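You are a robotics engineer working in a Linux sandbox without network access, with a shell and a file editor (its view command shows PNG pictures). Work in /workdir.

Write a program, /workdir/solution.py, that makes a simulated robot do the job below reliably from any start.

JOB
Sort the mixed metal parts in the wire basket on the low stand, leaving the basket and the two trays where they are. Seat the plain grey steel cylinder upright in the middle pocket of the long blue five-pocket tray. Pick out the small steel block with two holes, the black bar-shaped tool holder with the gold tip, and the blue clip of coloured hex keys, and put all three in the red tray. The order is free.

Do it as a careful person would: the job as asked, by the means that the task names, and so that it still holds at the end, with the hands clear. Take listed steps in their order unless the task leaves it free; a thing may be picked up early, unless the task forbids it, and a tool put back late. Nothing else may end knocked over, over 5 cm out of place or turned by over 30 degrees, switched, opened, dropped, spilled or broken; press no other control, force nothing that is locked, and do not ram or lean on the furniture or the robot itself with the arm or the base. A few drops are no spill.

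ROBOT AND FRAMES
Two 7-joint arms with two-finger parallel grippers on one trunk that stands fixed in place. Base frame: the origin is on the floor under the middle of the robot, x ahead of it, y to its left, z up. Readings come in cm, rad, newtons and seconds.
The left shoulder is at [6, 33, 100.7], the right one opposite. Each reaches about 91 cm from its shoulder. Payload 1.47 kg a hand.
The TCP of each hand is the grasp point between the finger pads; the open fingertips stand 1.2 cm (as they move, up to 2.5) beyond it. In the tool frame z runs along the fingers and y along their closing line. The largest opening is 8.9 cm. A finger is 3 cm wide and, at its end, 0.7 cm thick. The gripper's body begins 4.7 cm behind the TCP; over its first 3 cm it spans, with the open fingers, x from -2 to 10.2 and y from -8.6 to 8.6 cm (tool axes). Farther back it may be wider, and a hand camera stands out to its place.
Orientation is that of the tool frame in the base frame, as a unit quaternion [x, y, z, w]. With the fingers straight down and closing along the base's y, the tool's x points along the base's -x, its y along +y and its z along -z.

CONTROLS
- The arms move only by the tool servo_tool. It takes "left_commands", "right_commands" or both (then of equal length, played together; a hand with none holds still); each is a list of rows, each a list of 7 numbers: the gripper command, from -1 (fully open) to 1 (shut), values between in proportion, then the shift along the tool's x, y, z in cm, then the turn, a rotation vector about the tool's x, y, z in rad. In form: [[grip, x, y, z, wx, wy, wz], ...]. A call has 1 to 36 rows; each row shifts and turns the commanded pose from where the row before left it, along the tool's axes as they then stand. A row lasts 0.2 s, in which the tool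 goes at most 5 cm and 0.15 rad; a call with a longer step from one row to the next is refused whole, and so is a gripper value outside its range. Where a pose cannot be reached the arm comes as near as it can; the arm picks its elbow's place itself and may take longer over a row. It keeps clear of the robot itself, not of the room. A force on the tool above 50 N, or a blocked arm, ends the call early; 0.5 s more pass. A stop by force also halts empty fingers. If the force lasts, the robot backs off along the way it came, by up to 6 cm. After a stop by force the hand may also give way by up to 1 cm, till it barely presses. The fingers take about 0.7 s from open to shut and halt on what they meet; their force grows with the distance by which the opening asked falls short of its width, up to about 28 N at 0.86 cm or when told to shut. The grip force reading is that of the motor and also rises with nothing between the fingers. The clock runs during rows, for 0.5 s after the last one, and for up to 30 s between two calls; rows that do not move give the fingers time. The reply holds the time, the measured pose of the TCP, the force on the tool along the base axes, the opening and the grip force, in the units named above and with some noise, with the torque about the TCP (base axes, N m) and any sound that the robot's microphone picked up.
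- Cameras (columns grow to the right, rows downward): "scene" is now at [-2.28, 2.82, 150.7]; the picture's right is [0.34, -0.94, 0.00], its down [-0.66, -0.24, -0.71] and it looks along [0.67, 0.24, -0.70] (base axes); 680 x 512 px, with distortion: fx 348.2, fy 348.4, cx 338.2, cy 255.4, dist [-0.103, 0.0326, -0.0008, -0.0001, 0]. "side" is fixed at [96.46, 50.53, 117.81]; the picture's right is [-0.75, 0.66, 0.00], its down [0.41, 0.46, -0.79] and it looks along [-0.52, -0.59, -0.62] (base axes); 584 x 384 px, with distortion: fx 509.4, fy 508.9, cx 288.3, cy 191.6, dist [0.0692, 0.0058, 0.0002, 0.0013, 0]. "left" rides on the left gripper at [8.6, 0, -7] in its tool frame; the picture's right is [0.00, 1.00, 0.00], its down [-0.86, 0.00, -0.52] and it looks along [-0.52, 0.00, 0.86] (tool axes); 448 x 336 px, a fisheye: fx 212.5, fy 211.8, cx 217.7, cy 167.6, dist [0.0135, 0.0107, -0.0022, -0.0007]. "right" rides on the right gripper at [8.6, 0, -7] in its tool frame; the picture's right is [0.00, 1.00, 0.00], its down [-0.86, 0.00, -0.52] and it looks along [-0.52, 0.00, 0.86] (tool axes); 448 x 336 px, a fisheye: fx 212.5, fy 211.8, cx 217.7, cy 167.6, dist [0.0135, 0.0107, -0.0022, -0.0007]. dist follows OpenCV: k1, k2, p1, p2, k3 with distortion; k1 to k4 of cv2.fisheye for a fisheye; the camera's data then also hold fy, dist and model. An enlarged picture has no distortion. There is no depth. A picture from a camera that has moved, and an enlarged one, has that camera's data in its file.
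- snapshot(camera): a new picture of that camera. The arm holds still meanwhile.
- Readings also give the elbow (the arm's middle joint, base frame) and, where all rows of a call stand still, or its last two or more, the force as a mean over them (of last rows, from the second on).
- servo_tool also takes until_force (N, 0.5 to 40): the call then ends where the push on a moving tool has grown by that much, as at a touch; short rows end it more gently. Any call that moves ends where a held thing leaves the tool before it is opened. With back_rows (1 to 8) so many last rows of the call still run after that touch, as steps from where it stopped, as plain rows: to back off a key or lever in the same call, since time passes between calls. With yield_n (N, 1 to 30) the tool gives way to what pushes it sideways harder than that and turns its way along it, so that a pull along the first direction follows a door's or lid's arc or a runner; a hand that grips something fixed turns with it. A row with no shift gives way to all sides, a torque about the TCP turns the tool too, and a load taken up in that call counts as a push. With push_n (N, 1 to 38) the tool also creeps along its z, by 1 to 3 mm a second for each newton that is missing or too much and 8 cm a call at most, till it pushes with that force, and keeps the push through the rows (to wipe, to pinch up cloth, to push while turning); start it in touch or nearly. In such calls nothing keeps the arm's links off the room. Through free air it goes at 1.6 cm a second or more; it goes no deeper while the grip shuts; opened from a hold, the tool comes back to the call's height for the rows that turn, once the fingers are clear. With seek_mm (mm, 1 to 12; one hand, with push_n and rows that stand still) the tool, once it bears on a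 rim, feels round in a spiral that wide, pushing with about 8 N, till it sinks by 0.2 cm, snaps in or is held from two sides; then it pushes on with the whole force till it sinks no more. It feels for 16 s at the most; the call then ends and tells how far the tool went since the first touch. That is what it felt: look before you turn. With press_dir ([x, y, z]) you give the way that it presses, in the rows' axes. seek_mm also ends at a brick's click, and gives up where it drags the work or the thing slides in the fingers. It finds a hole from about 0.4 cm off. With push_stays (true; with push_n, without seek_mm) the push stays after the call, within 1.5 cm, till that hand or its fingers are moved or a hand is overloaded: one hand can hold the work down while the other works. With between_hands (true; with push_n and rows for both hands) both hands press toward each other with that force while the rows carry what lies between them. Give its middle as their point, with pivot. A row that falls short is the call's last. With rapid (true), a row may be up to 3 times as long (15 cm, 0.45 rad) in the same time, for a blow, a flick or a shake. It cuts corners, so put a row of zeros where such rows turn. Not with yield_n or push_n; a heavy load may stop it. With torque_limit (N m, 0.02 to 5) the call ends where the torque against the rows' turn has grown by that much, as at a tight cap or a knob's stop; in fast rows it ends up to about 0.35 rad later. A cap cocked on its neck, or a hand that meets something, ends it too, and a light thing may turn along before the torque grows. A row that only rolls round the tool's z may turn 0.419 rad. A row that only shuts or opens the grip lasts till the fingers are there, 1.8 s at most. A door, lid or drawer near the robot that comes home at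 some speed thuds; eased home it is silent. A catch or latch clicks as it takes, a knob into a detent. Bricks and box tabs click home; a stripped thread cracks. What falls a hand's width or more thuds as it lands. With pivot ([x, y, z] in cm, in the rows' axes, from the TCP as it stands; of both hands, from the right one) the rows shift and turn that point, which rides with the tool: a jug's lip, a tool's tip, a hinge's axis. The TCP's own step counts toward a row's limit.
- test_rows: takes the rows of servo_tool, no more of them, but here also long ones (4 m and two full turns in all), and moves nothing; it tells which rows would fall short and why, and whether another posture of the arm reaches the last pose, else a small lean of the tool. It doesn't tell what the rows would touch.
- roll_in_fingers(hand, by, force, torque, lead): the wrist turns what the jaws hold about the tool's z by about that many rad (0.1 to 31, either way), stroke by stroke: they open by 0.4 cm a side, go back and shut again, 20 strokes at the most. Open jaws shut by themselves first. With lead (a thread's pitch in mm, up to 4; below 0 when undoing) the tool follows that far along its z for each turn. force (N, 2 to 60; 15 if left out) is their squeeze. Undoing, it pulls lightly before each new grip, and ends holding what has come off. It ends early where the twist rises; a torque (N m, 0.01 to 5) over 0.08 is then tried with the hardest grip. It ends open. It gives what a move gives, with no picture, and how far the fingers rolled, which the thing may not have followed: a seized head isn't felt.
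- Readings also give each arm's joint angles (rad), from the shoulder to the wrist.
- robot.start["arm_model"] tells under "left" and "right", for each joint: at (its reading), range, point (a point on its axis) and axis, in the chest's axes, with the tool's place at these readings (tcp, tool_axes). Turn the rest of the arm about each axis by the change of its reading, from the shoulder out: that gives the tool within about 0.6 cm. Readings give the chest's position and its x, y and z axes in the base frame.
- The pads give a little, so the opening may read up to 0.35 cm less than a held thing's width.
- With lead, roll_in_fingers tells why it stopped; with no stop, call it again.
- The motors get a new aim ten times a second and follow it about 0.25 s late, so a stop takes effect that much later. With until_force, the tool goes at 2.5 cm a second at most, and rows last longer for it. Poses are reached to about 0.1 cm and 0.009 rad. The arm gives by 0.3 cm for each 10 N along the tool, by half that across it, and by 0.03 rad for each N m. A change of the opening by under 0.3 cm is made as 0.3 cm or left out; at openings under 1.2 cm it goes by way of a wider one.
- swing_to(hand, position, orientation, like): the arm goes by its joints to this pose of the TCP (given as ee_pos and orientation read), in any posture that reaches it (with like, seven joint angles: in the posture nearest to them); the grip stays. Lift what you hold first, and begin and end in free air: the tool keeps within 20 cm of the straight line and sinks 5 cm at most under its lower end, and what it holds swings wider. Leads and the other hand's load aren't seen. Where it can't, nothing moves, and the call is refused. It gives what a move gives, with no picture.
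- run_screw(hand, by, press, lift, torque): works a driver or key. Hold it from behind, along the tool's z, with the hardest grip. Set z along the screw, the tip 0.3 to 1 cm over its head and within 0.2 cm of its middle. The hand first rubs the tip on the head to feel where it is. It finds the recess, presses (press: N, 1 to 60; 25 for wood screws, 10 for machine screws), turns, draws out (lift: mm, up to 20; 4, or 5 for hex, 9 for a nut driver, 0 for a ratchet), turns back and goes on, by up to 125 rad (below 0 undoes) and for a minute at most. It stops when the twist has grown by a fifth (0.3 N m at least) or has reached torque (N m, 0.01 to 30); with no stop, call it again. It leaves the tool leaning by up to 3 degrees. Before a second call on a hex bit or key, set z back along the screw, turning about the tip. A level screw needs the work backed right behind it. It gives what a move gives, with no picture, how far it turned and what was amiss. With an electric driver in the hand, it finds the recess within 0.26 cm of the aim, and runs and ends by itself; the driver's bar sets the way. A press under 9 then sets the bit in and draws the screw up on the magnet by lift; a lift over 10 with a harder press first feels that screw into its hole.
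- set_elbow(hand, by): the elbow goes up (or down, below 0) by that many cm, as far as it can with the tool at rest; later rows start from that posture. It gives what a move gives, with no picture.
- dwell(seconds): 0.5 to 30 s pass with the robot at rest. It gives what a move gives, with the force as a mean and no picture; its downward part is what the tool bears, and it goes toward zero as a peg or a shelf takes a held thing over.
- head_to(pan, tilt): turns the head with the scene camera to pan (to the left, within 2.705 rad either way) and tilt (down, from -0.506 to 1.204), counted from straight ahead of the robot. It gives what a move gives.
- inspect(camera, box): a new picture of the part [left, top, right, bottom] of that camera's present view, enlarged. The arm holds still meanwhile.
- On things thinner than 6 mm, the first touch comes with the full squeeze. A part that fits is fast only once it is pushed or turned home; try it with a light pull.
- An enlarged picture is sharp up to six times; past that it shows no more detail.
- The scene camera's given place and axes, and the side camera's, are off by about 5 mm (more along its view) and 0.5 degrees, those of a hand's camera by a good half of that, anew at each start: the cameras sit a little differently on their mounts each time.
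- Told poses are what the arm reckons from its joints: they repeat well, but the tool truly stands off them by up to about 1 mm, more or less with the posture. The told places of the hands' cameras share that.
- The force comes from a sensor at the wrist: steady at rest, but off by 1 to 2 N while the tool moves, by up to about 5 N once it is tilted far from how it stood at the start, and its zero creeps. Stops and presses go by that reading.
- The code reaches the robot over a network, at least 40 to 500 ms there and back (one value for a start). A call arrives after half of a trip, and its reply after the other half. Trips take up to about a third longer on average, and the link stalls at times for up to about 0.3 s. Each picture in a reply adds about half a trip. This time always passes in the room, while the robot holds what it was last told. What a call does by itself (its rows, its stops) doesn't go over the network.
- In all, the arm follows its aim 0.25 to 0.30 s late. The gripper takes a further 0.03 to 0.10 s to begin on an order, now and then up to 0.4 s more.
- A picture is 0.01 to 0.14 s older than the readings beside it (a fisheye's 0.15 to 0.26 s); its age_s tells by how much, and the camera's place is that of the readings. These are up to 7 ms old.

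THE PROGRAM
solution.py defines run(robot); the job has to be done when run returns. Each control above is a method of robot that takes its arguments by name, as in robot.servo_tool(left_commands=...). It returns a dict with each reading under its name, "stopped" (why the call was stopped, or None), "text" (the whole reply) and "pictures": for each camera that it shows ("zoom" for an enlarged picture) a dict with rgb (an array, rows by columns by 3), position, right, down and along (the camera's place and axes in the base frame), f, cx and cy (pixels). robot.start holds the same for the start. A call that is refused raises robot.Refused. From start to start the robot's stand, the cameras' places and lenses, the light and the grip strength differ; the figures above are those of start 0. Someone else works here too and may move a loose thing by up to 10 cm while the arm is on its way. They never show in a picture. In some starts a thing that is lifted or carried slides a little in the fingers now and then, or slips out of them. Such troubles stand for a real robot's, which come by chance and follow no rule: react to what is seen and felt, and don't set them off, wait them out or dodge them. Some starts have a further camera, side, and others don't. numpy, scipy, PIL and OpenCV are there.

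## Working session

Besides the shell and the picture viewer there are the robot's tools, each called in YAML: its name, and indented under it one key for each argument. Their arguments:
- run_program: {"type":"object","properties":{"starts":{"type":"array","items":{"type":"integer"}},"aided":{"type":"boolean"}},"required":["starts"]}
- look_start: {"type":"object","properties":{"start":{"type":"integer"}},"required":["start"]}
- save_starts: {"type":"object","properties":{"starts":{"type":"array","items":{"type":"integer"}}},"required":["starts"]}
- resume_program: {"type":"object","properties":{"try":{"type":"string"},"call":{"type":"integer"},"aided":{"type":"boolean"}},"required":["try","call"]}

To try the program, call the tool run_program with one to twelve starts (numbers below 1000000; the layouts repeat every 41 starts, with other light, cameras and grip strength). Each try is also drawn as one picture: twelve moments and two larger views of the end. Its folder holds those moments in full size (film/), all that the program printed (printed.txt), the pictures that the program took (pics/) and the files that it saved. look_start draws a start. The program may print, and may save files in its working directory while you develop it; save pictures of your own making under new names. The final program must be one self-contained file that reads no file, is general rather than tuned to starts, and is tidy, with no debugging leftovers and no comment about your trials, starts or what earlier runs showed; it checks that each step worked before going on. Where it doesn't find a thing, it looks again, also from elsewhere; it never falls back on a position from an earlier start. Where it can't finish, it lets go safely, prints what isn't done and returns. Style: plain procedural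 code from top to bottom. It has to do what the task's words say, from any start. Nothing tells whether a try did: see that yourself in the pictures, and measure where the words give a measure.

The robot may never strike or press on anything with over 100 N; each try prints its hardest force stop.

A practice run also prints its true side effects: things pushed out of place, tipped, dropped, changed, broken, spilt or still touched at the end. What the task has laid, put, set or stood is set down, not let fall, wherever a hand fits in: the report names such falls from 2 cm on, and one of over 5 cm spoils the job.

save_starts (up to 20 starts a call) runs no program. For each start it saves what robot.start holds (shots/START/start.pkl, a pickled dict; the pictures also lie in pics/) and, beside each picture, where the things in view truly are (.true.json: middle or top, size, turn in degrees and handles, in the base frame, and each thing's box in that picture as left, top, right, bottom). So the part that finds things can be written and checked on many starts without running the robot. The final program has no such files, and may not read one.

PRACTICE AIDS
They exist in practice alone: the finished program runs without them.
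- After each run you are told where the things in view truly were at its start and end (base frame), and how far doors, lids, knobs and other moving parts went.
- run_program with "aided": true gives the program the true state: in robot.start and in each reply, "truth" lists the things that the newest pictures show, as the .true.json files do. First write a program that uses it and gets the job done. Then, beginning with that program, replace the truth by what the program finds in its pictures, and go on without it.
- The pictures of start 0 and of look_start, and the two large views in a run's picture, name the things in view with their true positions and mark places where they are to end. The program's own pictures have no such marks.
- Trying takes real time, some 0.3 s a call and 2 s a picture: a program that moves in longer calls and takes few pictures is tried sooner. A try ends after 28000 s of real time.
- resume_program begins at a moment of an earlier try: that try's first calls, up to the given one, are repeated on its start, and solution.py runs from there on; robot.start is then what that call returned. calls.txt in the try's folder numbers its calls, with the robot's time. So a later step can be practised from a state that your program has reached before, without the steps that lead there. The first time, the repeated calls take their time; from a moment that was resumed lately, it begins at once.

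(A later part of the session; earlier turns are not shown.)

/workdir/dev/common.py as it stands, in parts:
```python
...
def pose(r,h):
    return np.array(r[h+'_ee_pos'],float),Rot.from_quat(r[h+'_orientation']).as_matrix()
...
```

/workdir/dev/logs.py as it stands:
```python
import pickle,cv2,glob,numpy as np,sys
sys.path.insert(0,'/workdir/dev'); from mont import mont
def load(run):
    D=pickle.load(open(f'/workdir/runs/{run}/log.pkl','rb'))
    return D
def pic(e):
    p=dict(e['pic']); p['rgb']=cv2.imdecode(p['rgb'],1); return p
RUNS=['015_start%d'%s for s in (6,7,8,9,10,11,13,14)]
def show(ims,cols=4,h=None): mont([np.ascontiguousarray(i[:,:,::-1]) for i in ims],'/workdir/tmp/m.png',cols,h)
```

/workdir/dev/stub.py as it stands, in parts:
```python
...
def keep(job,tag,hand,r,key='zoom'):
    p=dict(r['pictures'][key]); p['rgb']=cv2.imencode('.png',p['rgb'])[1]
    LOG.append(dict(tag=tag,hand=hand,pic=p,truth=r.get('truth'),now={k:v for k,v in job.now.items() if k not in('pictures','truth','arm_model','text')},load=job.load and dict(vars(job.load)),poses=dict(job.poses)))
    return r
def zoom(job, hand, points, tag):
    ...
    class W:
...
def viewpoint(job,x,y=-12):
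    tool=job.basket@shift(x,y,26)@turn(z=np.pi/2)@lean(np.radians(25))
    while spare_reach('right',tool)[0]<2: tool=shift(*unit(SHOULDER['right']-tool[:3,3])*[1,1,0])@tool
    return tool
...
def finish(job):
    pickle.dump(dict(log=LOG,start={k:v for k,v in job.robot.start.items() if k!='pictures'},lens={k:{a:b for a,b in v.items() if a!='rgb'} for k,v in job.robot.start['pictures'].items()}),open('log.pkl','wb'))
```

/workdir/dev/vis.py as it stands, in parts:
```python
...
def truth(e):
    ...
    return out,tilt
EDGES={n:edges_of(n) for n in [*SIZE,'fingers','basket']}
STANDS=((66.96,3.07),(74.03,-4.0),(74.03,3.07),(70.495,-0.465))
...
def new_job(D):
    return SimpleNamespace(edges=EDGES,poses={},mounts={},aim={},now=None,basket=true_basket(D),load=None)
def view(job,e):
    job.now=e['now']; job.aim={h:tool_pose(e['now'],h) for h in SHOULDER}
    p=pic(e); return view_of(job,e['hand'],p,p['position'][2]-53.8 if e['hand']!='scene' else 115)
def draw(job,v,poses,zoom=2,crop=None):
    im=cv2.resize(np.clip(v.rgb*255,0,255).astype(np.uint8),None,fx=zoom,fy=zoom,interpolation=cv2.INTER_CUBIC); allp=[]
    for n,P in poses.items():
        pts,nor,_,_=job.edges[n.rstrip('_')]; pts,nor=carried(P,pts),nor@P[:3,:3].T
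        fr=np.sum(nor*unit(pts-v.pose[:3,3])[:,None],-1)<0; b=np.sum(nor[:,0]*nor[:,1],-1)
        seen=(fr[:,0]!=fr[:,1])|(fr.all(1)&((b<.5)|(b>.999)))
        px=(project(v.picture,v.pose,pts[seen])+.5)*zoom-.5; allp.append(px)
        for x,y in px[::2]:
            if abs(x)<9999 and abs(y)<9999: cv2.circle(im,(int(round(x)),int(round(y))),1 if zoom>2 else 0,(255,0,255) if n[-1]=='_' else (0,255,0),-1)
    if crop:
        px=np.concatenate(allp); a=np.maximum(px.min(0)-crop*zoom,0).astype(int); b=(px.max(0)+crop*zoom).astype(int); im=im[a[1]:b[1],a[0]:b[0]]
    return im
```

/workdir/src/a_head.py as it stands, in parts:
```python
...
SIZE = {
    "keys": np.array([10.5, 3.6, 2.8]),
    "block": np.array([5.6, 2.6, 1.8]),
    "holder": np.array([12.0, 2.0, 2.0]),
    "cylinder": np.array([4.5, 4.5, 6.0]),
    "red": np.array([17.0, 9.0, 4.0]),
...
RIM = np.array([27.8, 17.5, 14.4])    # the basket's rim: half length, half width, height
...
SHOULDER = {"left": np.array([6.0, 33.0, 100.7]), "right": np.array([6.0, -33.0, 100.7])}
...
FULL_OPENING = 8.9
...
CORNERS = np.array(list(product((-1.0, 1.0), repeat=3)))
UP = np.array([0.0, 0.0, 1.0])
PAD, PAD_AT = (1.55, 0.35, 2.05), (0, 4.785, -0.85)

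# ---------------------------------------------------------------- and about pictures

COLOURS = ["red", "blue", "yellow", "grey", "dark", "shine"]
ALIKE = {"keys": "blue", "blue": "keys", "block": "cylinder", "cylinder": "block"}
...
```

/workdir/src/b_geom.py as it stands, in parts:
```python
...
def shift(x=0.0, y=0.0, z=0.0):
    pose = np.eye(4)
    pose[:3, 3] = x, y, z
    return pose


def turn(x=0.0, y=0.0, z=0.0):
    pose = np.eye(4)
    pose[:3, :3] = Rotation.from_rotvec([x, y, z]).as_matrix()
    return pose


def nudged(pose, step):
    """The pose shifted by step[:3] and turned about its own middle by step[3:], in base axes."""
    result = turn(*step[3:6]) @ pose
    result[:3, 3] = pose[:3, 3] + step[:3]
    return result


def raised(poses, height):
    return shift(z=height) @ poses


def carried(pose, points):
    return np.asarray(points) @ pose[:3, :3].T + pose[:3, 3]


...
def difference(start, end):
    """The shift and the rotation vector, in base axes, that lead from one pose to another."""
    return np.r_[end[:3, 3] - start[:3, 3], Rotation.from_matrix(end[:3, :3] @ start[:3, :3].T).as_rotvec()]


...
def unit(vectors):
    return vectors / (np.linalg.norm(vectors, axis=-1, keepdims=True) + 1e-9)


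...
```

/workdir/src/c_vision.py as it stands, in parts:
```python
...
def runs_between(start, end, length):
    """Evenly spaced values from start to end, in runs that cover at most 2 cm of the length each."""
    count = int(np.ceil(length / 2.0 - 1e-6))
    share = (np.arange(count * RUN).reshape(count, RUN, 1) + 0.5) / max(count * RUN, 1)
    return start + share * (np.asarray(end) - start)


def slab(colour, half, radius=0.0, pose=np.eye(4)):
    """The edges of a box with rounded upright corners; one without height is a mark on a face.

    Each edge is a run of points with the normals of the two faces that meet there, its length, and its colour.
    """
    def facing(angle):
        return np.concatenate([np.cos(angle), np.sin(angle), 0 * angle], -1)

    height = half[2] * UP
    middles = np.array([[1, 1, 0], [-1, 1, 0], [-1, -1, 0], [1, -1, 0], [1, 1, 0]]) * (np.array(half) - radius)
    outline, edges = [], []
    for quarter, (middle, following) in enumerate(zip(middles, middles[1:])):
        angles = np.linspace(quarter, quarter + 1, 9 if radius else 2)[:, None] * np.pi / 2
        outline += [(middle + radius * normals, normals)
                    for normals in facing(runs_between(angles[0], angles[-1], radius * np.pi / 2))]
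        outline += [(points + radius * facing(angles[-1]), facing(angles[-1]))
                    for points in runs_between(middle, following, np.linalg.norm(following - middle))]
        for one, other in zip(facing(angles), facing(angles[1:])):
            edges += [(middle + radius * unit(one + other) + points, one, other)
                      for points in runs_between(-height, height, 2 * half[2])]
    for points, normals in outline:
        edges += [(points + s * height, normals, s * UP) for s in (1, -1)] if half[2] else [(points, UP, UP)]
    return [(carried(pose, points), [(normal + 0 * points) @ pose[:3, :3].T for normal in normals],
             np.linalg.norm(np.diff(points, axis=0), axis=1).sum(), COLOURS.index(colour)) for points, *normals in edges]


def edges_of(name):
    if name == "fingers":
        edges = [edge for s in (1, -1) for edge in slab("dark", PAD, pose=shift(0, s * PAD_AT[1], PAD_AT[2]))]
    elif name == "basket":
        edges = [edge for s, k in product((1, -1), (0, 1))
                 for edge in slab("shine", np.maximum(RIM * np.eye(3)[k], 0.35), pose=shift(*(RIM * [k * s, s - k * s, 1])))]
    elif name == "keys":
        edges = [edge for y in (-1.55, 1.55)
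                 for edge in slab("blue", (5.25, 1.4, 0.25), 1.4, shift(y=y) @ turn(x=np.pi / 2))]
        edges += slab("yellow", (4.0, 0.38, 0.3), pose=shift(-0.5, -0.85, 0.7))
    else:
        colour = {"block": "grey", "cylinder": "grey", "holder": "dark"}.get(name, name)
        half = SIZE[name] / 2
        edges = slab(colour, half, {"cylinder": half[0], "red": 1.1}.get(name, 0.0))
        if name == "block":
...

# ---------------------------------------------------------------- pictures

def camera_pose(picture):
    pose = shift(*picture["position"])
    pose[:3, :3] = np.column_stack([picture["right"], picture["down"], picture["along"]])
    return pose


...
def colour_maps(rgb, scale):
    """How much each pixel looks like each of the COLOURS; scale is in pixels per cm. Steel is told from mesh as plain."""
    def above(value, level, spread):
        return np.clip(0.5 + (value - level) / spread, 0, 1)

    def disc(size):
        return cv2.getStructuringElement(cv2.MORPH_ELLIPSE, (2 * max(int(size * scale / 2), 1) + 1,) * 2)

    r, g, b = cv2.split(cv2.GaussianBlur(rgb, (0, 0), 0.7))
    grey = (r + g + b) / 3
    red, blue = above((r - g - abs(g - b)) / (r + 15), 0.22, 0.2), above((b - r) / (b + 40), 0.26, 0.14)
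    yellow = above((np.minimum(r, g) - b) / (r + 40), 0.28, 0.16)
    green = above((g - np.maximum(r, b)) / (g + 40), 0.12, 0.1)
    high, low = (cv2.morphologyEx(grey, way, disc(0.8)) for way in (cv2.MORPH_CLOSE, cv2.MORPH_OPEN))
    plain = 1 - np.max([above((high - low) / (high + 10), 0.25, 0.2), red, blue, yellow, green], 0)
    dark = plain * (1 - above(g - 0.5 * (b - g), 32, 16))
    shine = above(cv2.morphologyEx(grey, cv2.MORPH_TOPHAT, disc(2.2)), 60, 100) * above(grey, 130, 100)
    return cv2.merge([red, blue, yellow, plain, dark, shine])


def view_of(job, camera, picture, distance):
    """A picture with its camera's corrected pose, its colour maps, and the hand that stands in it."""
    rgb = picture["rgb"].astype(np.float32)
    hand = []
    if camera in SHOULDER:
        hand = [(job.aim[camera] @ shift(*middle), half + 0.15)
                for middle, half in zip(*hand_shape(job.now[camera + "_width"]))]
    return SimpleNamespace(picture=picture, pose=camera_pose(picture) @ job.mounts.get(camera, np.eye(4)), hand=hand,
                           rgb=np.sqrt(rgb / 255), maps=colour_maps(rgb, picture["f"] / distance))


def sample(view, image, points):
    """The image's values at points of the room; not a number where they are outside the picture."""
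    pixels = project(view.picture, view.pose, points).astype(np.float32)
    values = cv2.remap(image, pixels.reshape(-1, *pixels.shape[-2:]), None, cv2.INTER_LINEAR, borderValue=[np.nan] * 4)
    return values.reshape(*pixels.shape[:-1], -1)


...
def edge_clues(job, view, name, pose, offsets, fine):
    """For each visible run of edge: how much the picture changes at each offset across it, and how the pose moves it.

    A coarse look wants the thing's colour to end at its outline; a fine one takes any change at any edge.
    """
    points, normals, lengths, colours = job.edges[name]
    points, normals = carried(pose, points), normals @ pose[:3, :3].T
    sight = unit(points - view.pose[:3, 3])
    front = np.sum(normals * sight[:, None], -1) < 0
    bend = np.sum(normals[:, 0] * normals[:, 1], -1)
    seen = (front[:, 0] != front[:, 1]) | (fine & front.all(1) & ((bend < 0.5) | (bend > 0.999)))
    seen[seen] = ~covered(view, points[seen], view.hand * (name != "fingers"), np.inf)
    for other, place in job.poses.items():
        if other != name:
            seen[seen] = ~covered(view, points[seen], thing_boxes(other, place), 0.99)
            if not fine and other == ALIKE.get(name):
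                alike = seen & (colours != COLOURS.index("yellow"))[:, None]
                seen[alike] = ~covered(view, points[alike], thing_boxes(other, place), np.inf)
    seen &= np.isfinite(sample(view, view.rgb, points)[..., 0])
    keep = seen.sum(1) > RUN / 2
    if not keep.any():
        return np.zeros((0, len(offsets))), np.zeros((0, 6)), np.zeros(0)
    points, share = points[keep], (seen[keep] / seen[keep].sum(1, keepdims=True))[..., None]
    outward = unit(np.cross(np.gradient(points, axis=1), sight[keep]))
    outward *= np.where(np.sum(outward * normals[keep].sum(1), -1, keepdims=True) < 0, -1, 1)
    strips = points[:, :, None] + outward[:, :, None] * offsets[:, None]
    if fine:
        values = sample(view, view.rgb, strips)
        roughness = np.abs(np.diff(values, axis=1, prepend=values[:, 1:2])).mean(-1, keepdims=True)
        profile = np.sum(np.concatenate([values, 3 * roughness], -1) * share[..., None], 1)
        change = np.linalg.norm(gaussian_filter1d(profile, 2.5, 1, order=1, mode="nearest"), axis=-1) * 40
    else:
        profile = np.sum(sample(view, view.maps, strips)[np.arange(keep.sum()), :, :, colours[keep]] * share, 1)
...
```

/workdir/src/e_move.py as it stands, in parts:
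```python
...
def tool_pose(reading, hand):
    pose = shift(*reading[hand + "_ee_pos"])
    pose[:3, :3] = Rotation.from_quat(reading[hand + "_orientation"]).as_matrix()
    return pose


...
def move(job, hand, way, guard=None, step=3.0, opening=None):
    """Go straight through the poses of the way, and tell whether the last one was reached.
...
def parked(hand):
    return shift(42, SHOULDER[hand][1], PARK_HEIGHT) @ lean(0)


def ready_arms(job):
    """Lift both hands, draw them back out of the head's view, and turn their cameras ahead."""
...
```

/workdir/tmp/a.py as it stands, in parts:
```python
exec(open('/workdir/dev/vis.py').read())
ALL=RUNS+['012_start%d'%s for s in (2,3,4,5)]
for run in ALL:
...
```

```bash
cd /workdir; python3 - <<'E'
s=open('/workdir/src/c_vision.py').read()
old=s[s.index('    r, g, b = cv2.split('):s.index('    return cv2.merge([red')]
new='''    r, g, b = cv2.split(cv2.GaussianBlur(rgb, (0, 0), 0.7))
    grey = (r + g + b) / 3
    red, blue = above((r - g - abs(g - b)) / (r + 25), 0.2, 0.2), above((b - r) / (b + 150), 0.1, 0.05)
    yellow = above((np.minimum(r, g) - b) / (r + 40), 0.25, 0.16)
    green = above((g - np.maximum(r, b)) / (g + 40), 0.12, 0.1)
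    high, low = (cv2.morphologyEx(grey, way, disc(0.8)) for way in (cv2.MORPH_CLOSE, cv2.MORPH_OPEN))
    plain = 1 - np.max([above((high - low) / (high + 15), 0.22, 0.16), red, blue, yellow, green], 0)
    dark = plain * above(4 * (b - g) - g, -30, 24) * above(-g, -90, 20)
    shine = above(cv2.morphologyEx(grey, cv2.MORPH_TOPHAT, disc(2.2)), 60, 100) * above(grey, 130, 100)
'''
s=s.replace(old,new)
s=s.replace('''    rgb = picture["rgb"].astype(np.float32)
''','''    rgb = picture["rgb"].astype(np.float32)
    neutral = rgb[np.ptp(rgb, axis=2) < 0.3 * rgb.max(2)]
    rgb *= 128 / neutral[neutral[:, 1] >= np.median(neutral[:, 1])].mean(0)
''')
s=s.replace('''    """A picture with its camera's corrected pose, its colour maps, and the hand that stands in it."""''','''    """A picture balanced on its grey parts, with its camera's pose, its colour maps, and the hand that is in it."""''')
open('/workdir/src/c_vision.py','w').write(s)
E
cat > dev/truemount.py <<'E'
exec(open('/workdir/dev/vis.py').read())
ALL=RUNS+['012_start%d'%s for s in (2,3,4,5)]
def skew(a): return np.array([[0,-a[2],a[1]],[a[2],0,-a[0]],[-a[1],a[0],0]])
out={}
for run in ALL:
    D=load(run); job=new_job(D)
    for hand in SHOULDER:
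        E=[e for e in D['log'] if e['hand']==hand and e['tag'][:4] in('conf','load')]+[e for e in D['log'] if e['hand']==hand and e['tag']=='survey'][:4]
        V=[]
        for e in E:
            if 'load' not in e or 'now' not in e: continue
            T,tilt=truth(e); V.append((view(job,e),{n:P for n,P in T.items()},[n for n in T if tilt[n]==0 and not(e['load'] and e['load']['name']==n)]))
        M=np.eye(4)
        for reach in (1.0,.6,.4,.3,.3):
            offsets=np.linspace(-reach,reach,41); C,J,L=[],[],[]
            for v,T,names in V:
                v.pose=camera_pose(v.picture)@M; job.poses=T; R=v.pose[:3,:3]
                for n in names:
                    if n=='keys': continue
                    c,j,l=edge_clues(job,v,n,T[n],offsets,reach<.5)
                    A=np.block([[-R,skew(T[n][:3,3]-v.pose[:3,3])@R],[np.zeros((3,3)),-R]])
                    C.append(c);J.append(j@A);L.append(l)
            change,slopes,lengths=map(np.concatenate,(C,J,L))
            peaks=np.minimum(change,1)*(change==maximum_filter1d(change,5,1)); peaks[:,[0,-1]]=0; step=np.zeros(6)
            for spread in np.geomspace(reach,reach/4,6):
                w=peaks*np.exp(-.5*((offsets-(slopes@step)[:,None])/spread)**2); W=slopes.T*lengths*w.max(1)**2
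                step=np.linalg.solve(W@slopes+.1*np.eye(6),W@offsets[w.argmax(1)])
            M=M@nudged(np.eye(4),step)
        d=difference(np.eye(4),M); print(run,hand,len(V),d[:3],np.degrees(d[3:]),flush=True); out[run,hand]=M
pickle.dump(out,open('/workdir/tmp/mounts.pkl','wb'))
E
time python3 dev/truemount.py
```

```text
015_start6 left 9 [0.12 0.13 0.35] [ 0.55 -0.44 -0.38]
015_start6 right 22 [-0.14  0.28  0.58] [-0.    0.39  0.1 ]
015_start7 left 9 [ 0.11  0.02 -0.55] [ 0.75 -0.75 -0.04]
015_start7 right 15 [ 0.06  0.11 -0.13] [-0.26 -0.08 -0.22]
015_start8 left 6 [0.14 0.17 0.02] [ 0.55 -0.2  -0.4 ]
015_start8 right 15 [-0.11  0.03 -0.63] [-0.12  0.29 -0.2 ]
015_start9 left 3 [-0.15  0.16 -0.16] [ 0.3  -0.34 -0.28]
015_start9 right 33 [-0.09 -0.12  0.43] [-0.09  0.1  -0.01]
015_start10 left 9 [0.3  0.08 0.2 ] [ 0.25 -0.56 -0.08]
015_start10 right 15 [-0.45  0.09 -0.1 ] [-0.4   0.34 -0.24]
015_start11 left 9 [0.08 0.2  0.25] [ 1.01 -0.06 -0.41]
015_start11 right 15 [-0.03 -0.02 -0.1 ] [-0.26  0.08  0.13]
015_start13 left 3 [-0.43  0.35 -0.1 ] [0.75 0.36 0.27]
015_start13 right 35 [0.04 0.24 0.15] [ 0.32 -0.04  0.12]
015_start14 left 13 [-0.05 -0.25  0.15] [-0.48 -1.01 -0.48]
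015_start14 right 15 [-0.29  0.   -0.44] [-0.35  0.01  0.06]
012_start2 left 12 [-0.14 -0.13  0.22] [ 0.04  0.13 -0.07]
012_start2 right 36 [-0.13 -0.16 -0.26] [-0.17  0.41  0.05]
012_start3 left 11 [-0.   -0.19 -0.13] [-0.14  0.5  -0.17]
012_start3 right 31 [-0.3   0.42 -0.15] [ 0.29  0.28 -0.12]
012_start4 left 8 [-0.06  0.32 -0.09] [-0.01  0.41 -0.29]
012_start4 right 12 [0.22 0.09 0.17] [-0.43  0.08 -0.01]
012_start5 left 2 [-0.6  -0.   -0.04] [-0.04  1.12 -0.04]
012_start5 right 4 [ 0.05 -0.12  0.1 ] [-0.19  0.08 -0.24]
real	0m52.215s
user	0m52.042s
sys	0m0.352s
```

```bash
cd /workdir; cat > tmp/a.py <<'E'
exec(open('/workdir/dev/vis.py').read())
M=pickle.load(open('tmp/mounts.pkl','rb')); ims=[]
run='015_start6'; D=load(run); job=new_job(D); job.mounts={h:M[run,h] for h in SHOULDER}
print([(i,e['tag'],e['hand']) for i,e in enumerate(D['log']) if e['tag']!='survey'])
for i,n in ((16,'keys'),(5,'keys'),(23,'red'),(35,'block'),(47,'holder'),(69,'cylinder'),(4,'blue'),(2,'fingers')):
    e=D['log'][i]; v=view(job,e); T,_=truth(e); T['fingers']=job.aim[e['hand']]
    im=draw(job,v,{n:T[n]},4,10); s=640/max(im.shape); ims.append(cv2.resize(im,None,fx=s,fy=s,interpolation=cv2.INTER_AREA))
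show(ims,4)
E
python3 tmp/a.py
```

```text
[(0, 'head', 'scene'), (1, 'headzoom', 'scene'), (2, 'fingers', 'right'), (3, 'wide', 'right'), (6, 'wide', 'right'), (9, 'fingers', 'left'), (10, 'confirm keys', 'left'), (11, 'load keys', 'left'), (16, 'confirm keys', 'right'), (17, 'load keys', 'right'), (18, 'load keys', 'right'), (23, 'confirm red', 'right'), (28, 'confirm block', 'left'), (29, 'load block', 'left'), (30, 'load block', 'left'), (35, 'confirm block', 'right'), (36, 'load block', 'right'), (37, 'load block', 'right'), (42, 'confirm red', 'right'), (47, 'confirm holder', 'right'), (48, 'load holder', 'right'), (49, 'load holder', 'right'), (54, 'confirm holder', 'right'), (55, 'load holder', 'right'), (56, 'load holder', 'right'), (57, 'load holder', 'right'), (62, 'confirm holder', 'right'), (63, 'load holder', 'right'), (64, 'load holder', 'right'), (69, 'confirm cylinder', 'left'), (70, 'load cylinder', 'left'), (71, 'load cylinder', 'left'), (72, 'load cylinder', 'left')]
```

View /workdir/tmp/m.png

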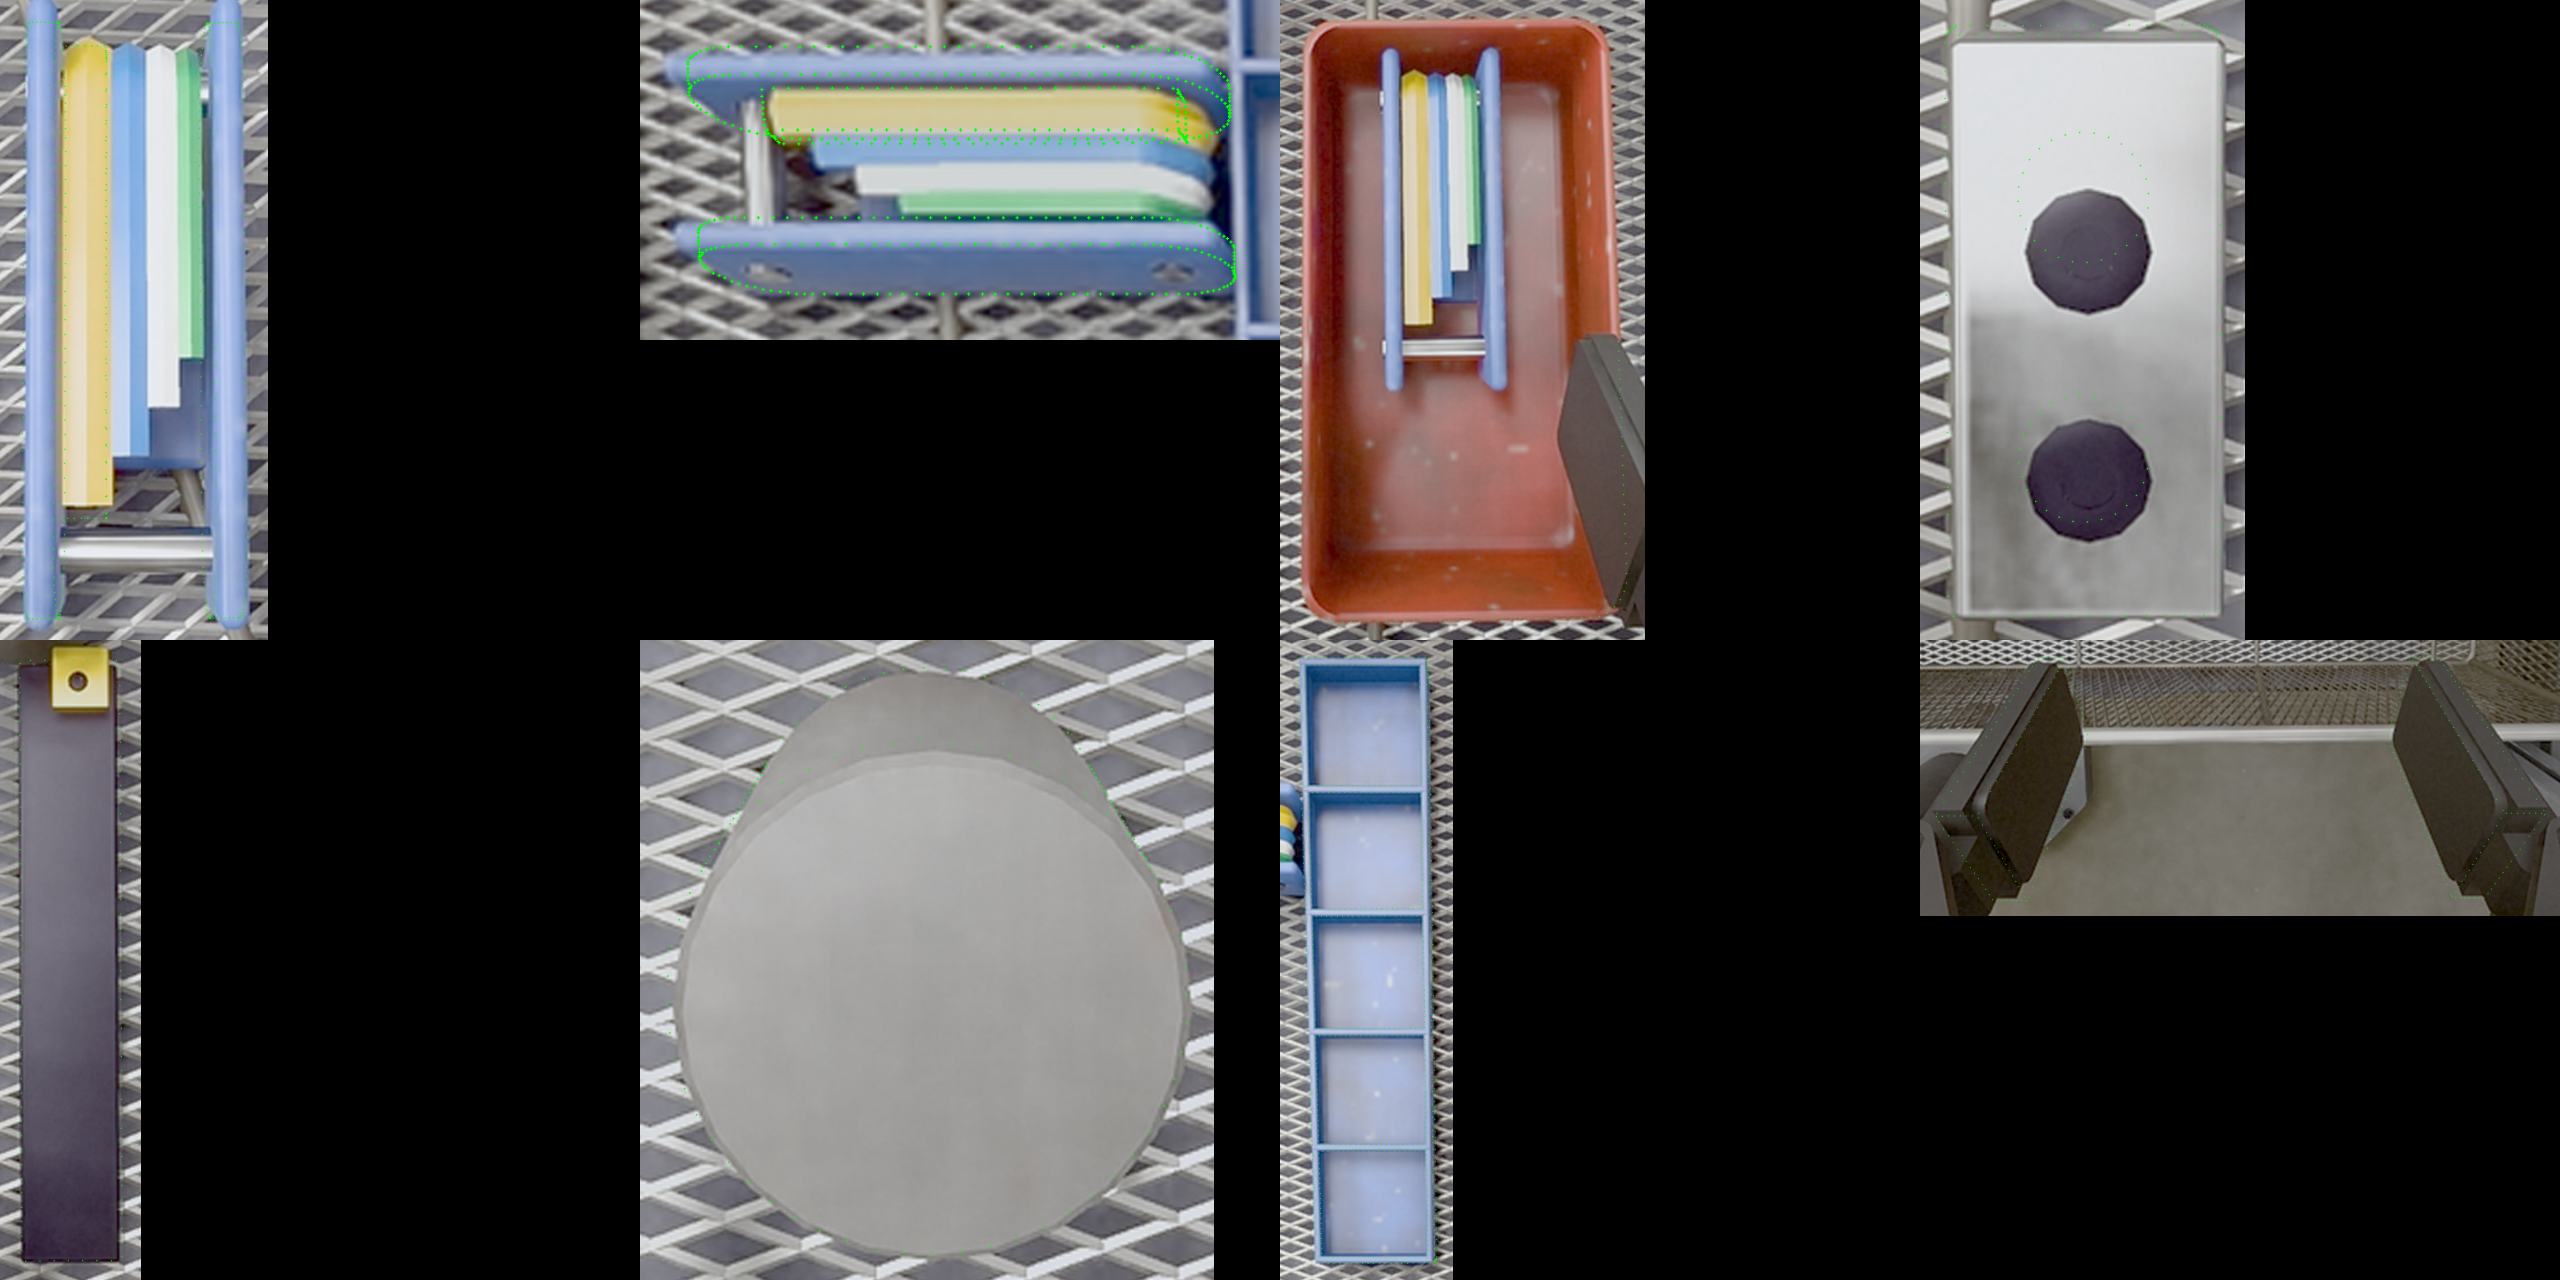

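```bash
cd /workdir; python3 - <<'E'
s=open('/workdir/src/c_vision.py').read()
a=s.index('def slab('); b=s.index('# ---------------------------------------------------------------- pictures')
s=s[:a]+'''def slab(colour, half, radius=0.0, pose=np.eye(4)):
    """The edges of a box with rounded upright corners; one without height is a mark on a face.

    Each edge is a run of points, the normals of the two faces that meet there and the way outward, a length, a colour.
    """
    def facing(angle):
        return np.concatenate([np.cos(angle), np.sin(angle), 0 * angle], -1)

    height = half[2] * UP
    middles = np.array([[1, 1, 0], [-1, 1, 0], [-1, -1, 0], [1, -1, 0], [1, 1, 0]]) * (np.array(half) - radius)
    outline, edges = [], []
    for quarter, (middle, following) in enumerate(zip(middles, middles[1:])):
        angles = np.linspace(quarter, quarter + 1, 9 if radius else 2)[:, None] * np.pi / 2
        outline += [(middle + radius * normals, normals)
                    for normals in facing(runs_between(angles[0], angles[-1], radius * np.pi / 2))]
        outline += [(points + radius * facing(angles[-1]), facing(angles[-1]))
                    for points in runs_between(middle, following, np.linalg.norm(following - middle))]
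        for one, other in zip(facing(angles), facing(angles[1:])):
            edges += [(middle + radius * unit(one + other) + points, one, other, one + other)
                      for points in runs_between(-height, height, 2 * half[2])]
    for points, normals in outline:
        if half[2]:
            edges += [(points + s * height, normals, s * UP, normals + s * UP) for s in (1, -1)]
        else:
            edges += [(points, UP, UP, normals)]
    return [(carried(pose, points), [(normal + 0 * points) @ pose[:3, :3].T for normal in normals],
             np.linalg.norm(np.diff(points, axis=0), axis=1).sum(), COLOURS.index(colour)) for points, *normals in edges]


def edge_models():
    """The edges of everything that is looked for, each in its own frame; the fingers are fully open."""
    sideways = turn(x=np.pi / 2)
    slabs = {
        "keys": [slab("blue", (5.25, 1.4, 0.25), 0.3, shift(y=y) @ sideways) for y in (1.55, -1.55)]
        + [slab("yellow", (4.25, 0.38, 0.3), 0.0, shift(-0.55, -0.85, 0.7))],
        "block": [slab("grey", SIZE["block"] / 2 - 0.03)]
        + [slab("dark", (0.59, 0.59, 0), 0.59, shift(x, 0, 0.9)) for x in (0.72, -1.48)],
        "holder": [slab("dark", SIZE["holder"] / 2), slab("yellow", (0.6, 0.6, 0.15), 0.0, shift(5.6, -0.3, 1.15))],
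        "cylinder": [slab("grey", (2.22, 2.22, 2.93), 2.22)],
        "red": [slab("red", SIZE["red"] / 2, 1.1)],
        "blue": [slab("blue", SIZE["blue"] / 2)]
        + [slab("any", (2.38, 2.4, 0), 0.0, shift(5.06 * k, 0, 0.8)) for k in range(-2, 3)],
        "basket": [slab("shine", (RIM[0], 0.35, 0.35), 0.0, shift(0, s * RIM[1], RIM[2])) for s in (1, -1)]
        + [slab("shine", (0.35, RIM[1], 0.35), 0.0, shift(s * RIM[0], 0, RIM[2])) for s in (1, -1)],
        "fingers": [slab("grey", (1.5, 2.0, 0.35), 0.5, shift(0, y, -0.8) @ sideways) for y in (4.785, -4.785)],
    }
    return {name: [np.array(column) for column in zip(*sum(parts, []))] for name, parts in slabs.items()}


'''+s[b:]
s=s.replace('''    front = np.sum(normals * sight[:, None], -1) < 0
    bend = np.sum(normals[:, 0] * normals[:, 1], -1)
    seen = (front[:, 0] != front[:, 1]) | (fine & front.all(1) & ((bend < 0.5) | (bend > 0.999)))
''','''    front = np.sum(normals[:, :2] * sight[:, None], -1) < 0
    bend = np.sum(normals[:, 0] * normals[:, 1], -1)
    seen = (front[:, 0] != front[:, 1]) | (front.all(1) & ((bend > 0.999) | (fine & (bend < 0.5))))
    seen &= fine | (colours != COLOURS.index("any"))[:, None]
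''')
s=s.replace("normals[keep].sum(1), -1","normals[keep, 2], -1")
open('/workdir/src/c_vision.py','w').write(s)
s=open('/workdir/src/a_head.py').read()
s=s.replace('"shine"]','"shine", "any"]').replace('PAD, PAD_AT = (1.55, 0.35, 2.05), (0, 4.785, -0.85)\n','')
open('/workdir/src/a_head.py','w').write(s)
s=open('/workdir/dev/vis.py').read()
s=s.replace("EDGES={n:edges_of(n) for n in [*SIZE,'fingers','basket']}","EDGES=edge_models()").replace("fr=np.sum(nor*unit","fr=np.sum(nor[:,:2]*unit")
s=s.replace("px[::2]","px").replace("1 if zoom>2 else 0","(zoom+1)//3")
open('/workdir/dev/vis.py','w').write(s)
E
cat > tmp/a.py <<'E'
exec(open('/workdir/dev/vis.py').read())
M=pickle.load(open('tmp/mounts.pkl','rb')); ims=[]
for run,i in (('015_start6',2),('015_start9',2),('015_start13',2),('015_start6',9)):
    D=load(run); job=new_job(D); job.mounts={h:M[run,h] for h in SHOULDER}
    e=D['log'][i]; v=view(job,e); print(e['now'][e['hand']+'_width'],v.picture['f'])
    im=draw(job,v,{'fingers':job.aim[e['hand']]},4,10); w=im.shape[1]; ims+=[im[:,:500],im[:,w-500:]]
show(ims,4)
E
python3 tmp/a.py
```

```text
8.88 248.6
8.88 248.6
8.88 248.6
8.88 251.3
```

View /workdir/tmp/m.png

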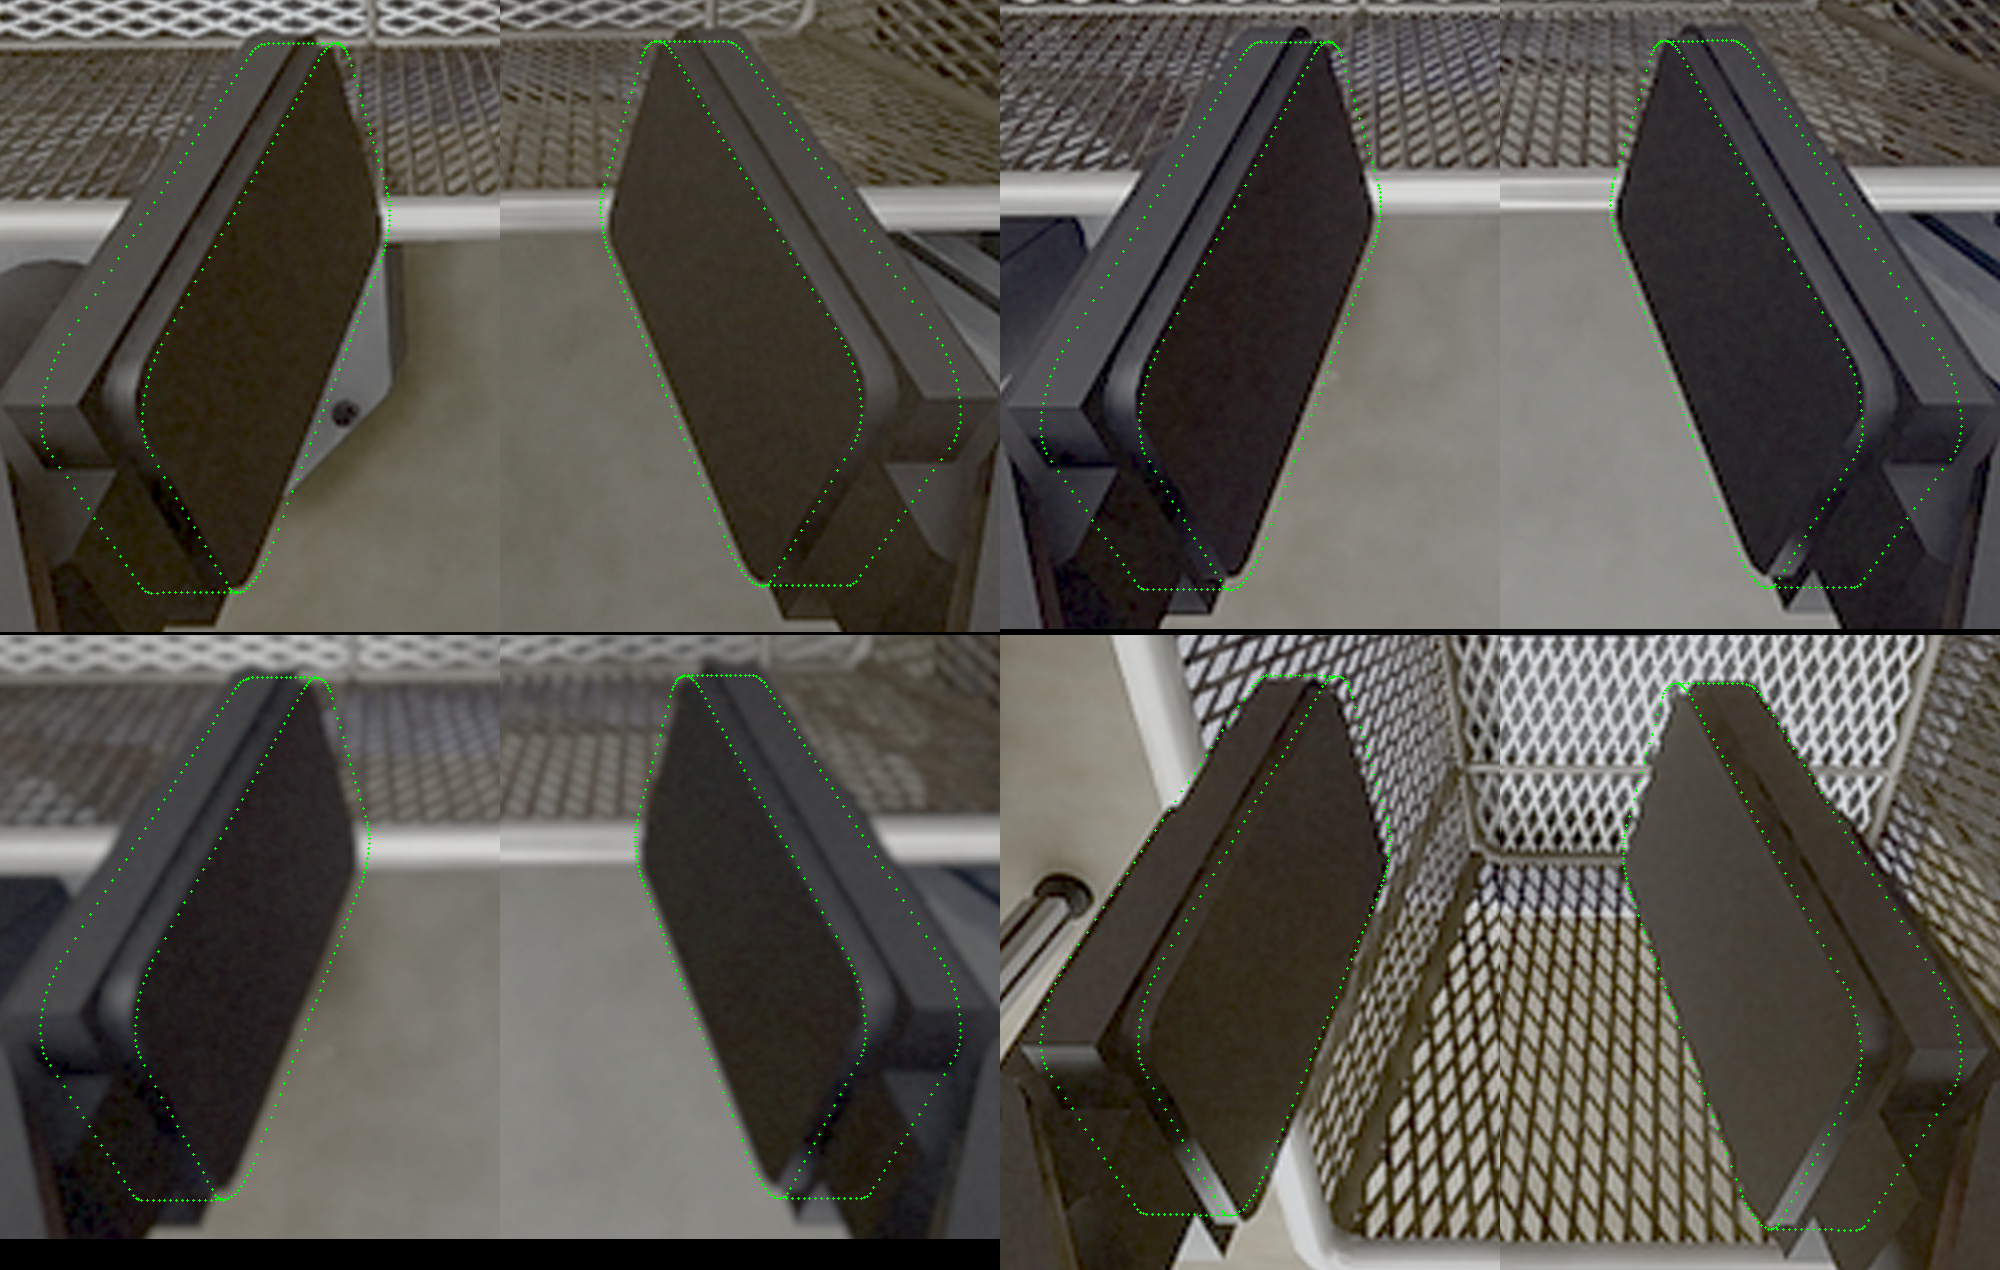

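```bash
cd /workdir; cat > tmp/a.py <<'E'
exec(open('/workdir/dev/vis.py').read())
M=pickle.load(open('tmp/mounts.pkl','rb')); acc=[]; 
X,Z=np.meshgrid(np.arange(-3,5,.01),np.arange(3,-5,-.01))
V=[]
for run in RUNS+['012_start%d'%s for s in (2,3,4,5)]:
    D=load(run); job=new_job(D); job.mounts={h:M[run,h] for h in SHOULDER}
    for e in D['log']:
        if e['tag']=='fingers' and e['hand']=='right':
            v=view(job,e); V.append((v,job.aim[e['hand']]))
print(len(V))
def rect(v,T,s): return sample(v,v.rgb,carried(T,np.stack([X,0*X+s*4.44,Z],-1)))
for v,T in V:
    for s in (1,-1): acc.append(rect(v,T,s))
# align each to the first by ECC translation, keep mean shift zero
ref=np.nan_to_num(acc[0]).mean(2).astype(np.float32); sh=[]
def g(a):
    a=cv2.GaussianBlur(np.nan_to_num(a).mean(2).astype(np.float32),(0,0),5); return np.hypot(cv2.Sobel(a,5,1,0),cv2.Sobel(a,5,0,1))
G=[g(a) for a in acc]; mean=np.mean(G,0)
for it in range(3):
    sh=[]
    for a in G:
        r=cv2.matchTemplate(a[100:700,100:700],mean[130:670,130:670],cv2.TM_CCOEFF_NORMED); p=cv2.minMaxLoc(r)[3]; sh.append(np.array(p)-30)
    sh=np.array(sh,float); sh-=sh.mean(0)
    W=lambda a,s: cv2.warpAffine(a,np.array([[1,0,-s[0]],[0,1,-s[1]]]),(800,800))
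    mean=np.mean([W(a,s) for a,s in zip(G,sh)],0)
print(sh.T/100)
im=np.nanmean([W(a,s) for a,s in zip(acc,sh)],0); im=np.clip(np.nan_to_num(im)*400,0,255).astype(np.uint8); gi=cv2.cvtColor(np.clip(mean/np.percentile(mean,99)*255,0,255).astype(np.uint8),cv2.COLOR_GRAY2RGB)
for i in (im,gi):
    for k in range(0,800,50): i[k,::4]=(0,255,0) if k%100==0 else (0,120,0); i[::4,k]=(0,255,0) if k%100==0 else (0,120,0)
show([im,gi],2)
E
python3 tmp/a.py 2>&1 | tail -4
```

```text
  im=np.nanmean([W(a,s) for a,s in zip(acc,sh)],0); im=np.clip(np.nan_to_num(im)*400,0,255).astype(np.uint8); gi=cv2.cvtColor(np.clip(mean/np.percentile(mean,99)*255,0,255).astype(np.uint8),cv2.COLOR_GRAY2RGB)
12
[[-0.01  0.01  0.02 -0.16  0.08  0.11  0.01  0.05  0.06  0.07  0.08 -0.15 -0.03  0.03  0.07 -0.16 -0.12  0.13 -0.28  0.05  0.07  0.    0.08 -0.04]
 [-0.01  0.03  0.04 -0.09  0.09  0.12 -0.08 -0.04  0.04  0.06  0.02 -0.17 -0.02  0.07  0.13 -0.04 -0.17  0.01 -0.14  0.12  0.   -0.05  0.07 -0.02]]
```

View /workdir/tmp/m.png

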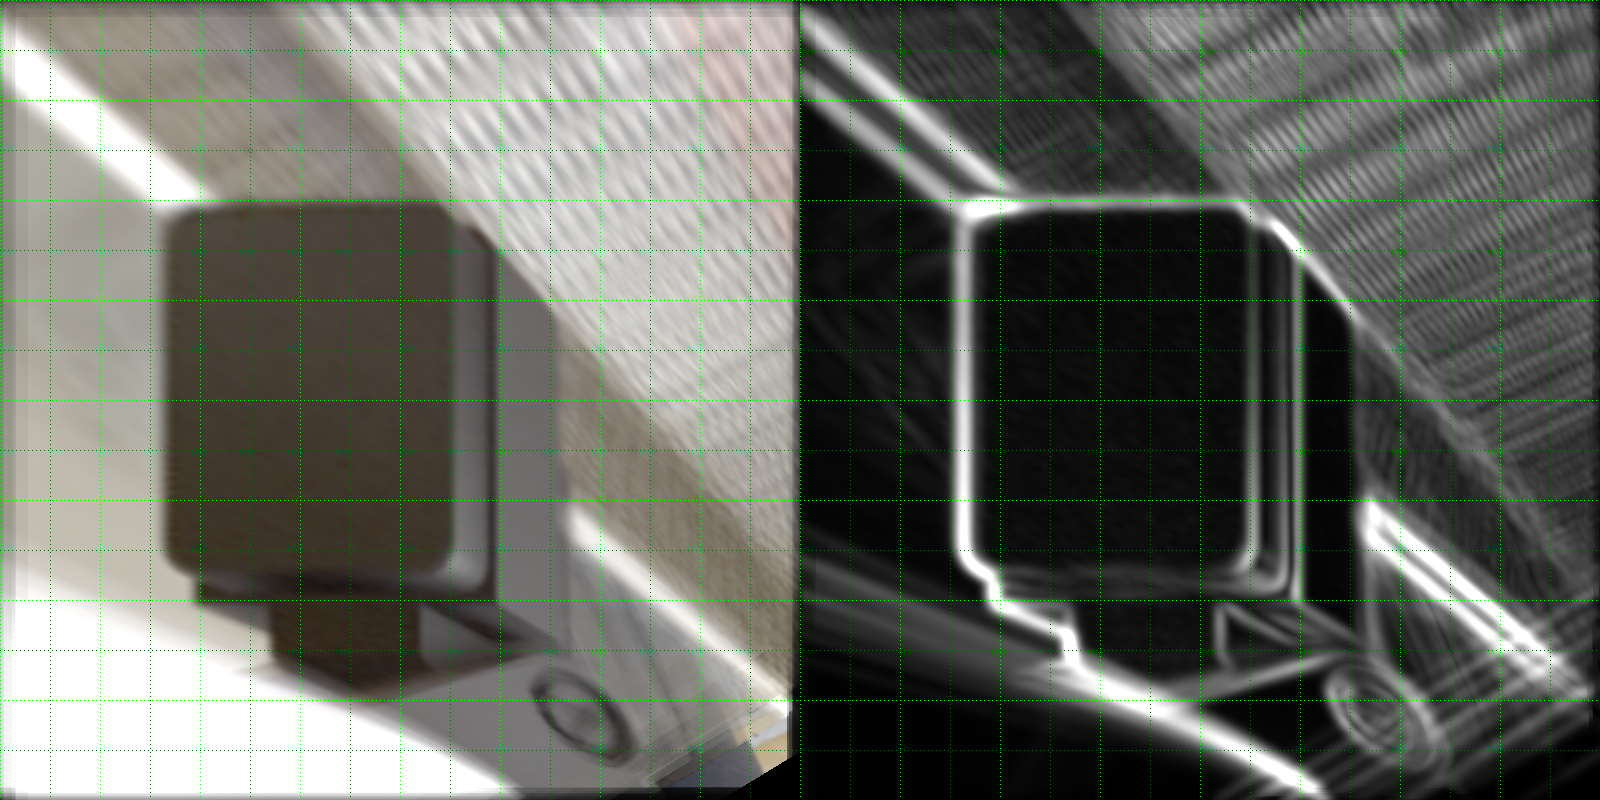

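```bash
cd /workdir; cat > dev/e8.py <<'E'

def run(robot):
    job = SimpleNamespace(robot=robot, now=robot.start, hand="right", load=None, basket=None, poses={},
                          aim={hand: tool_pose(robot.start, hand) for hand in SHOULDER}, opening=dict.fromkeys(SHOULDER, FULL_OPENING))
    ready_arms(job)
    job.now=job.robot.head_to(pan=0.0,tilt=0.9)
    keep(job,'head','scene',robot.inspect(camera='scene',box=[0,0,680,512]))
    keep(job,'head','scene',robot.inspect(camera='scene',box=[113,85,567,427]))
    for hand in SHOULDER:
        for t in (0,.4,.75):
            move(job,hand,[parked(hand)@turn(y=t)])
            keep(job,'fingers',hand,robot.inspect(camera=hand,box=[78,56,358,336]))
        move(job,hand,[parked(hand)])
    job.basket=shift(70,0,53.8)@turn(z=-np.pi/4)
    for x in (0,-12,12):
        move(job,'right',[raised(viewpoint(job,x,-8),8),viewpoint(job,x,-8)])
        keep(job,'wide','right',robot.snapshot(camera='right'),'right')
        zoom(job,'right',carried(job.basket,CORNERS*[15,16,0]+[x,0,2]),'survey')
    finish(job)
E
cat src/a_head.py src/b_geom.py src/d_plan.py src/e_move.py dev/stub.py dev/e8.py > solution.py
```

```text
(no output)
```

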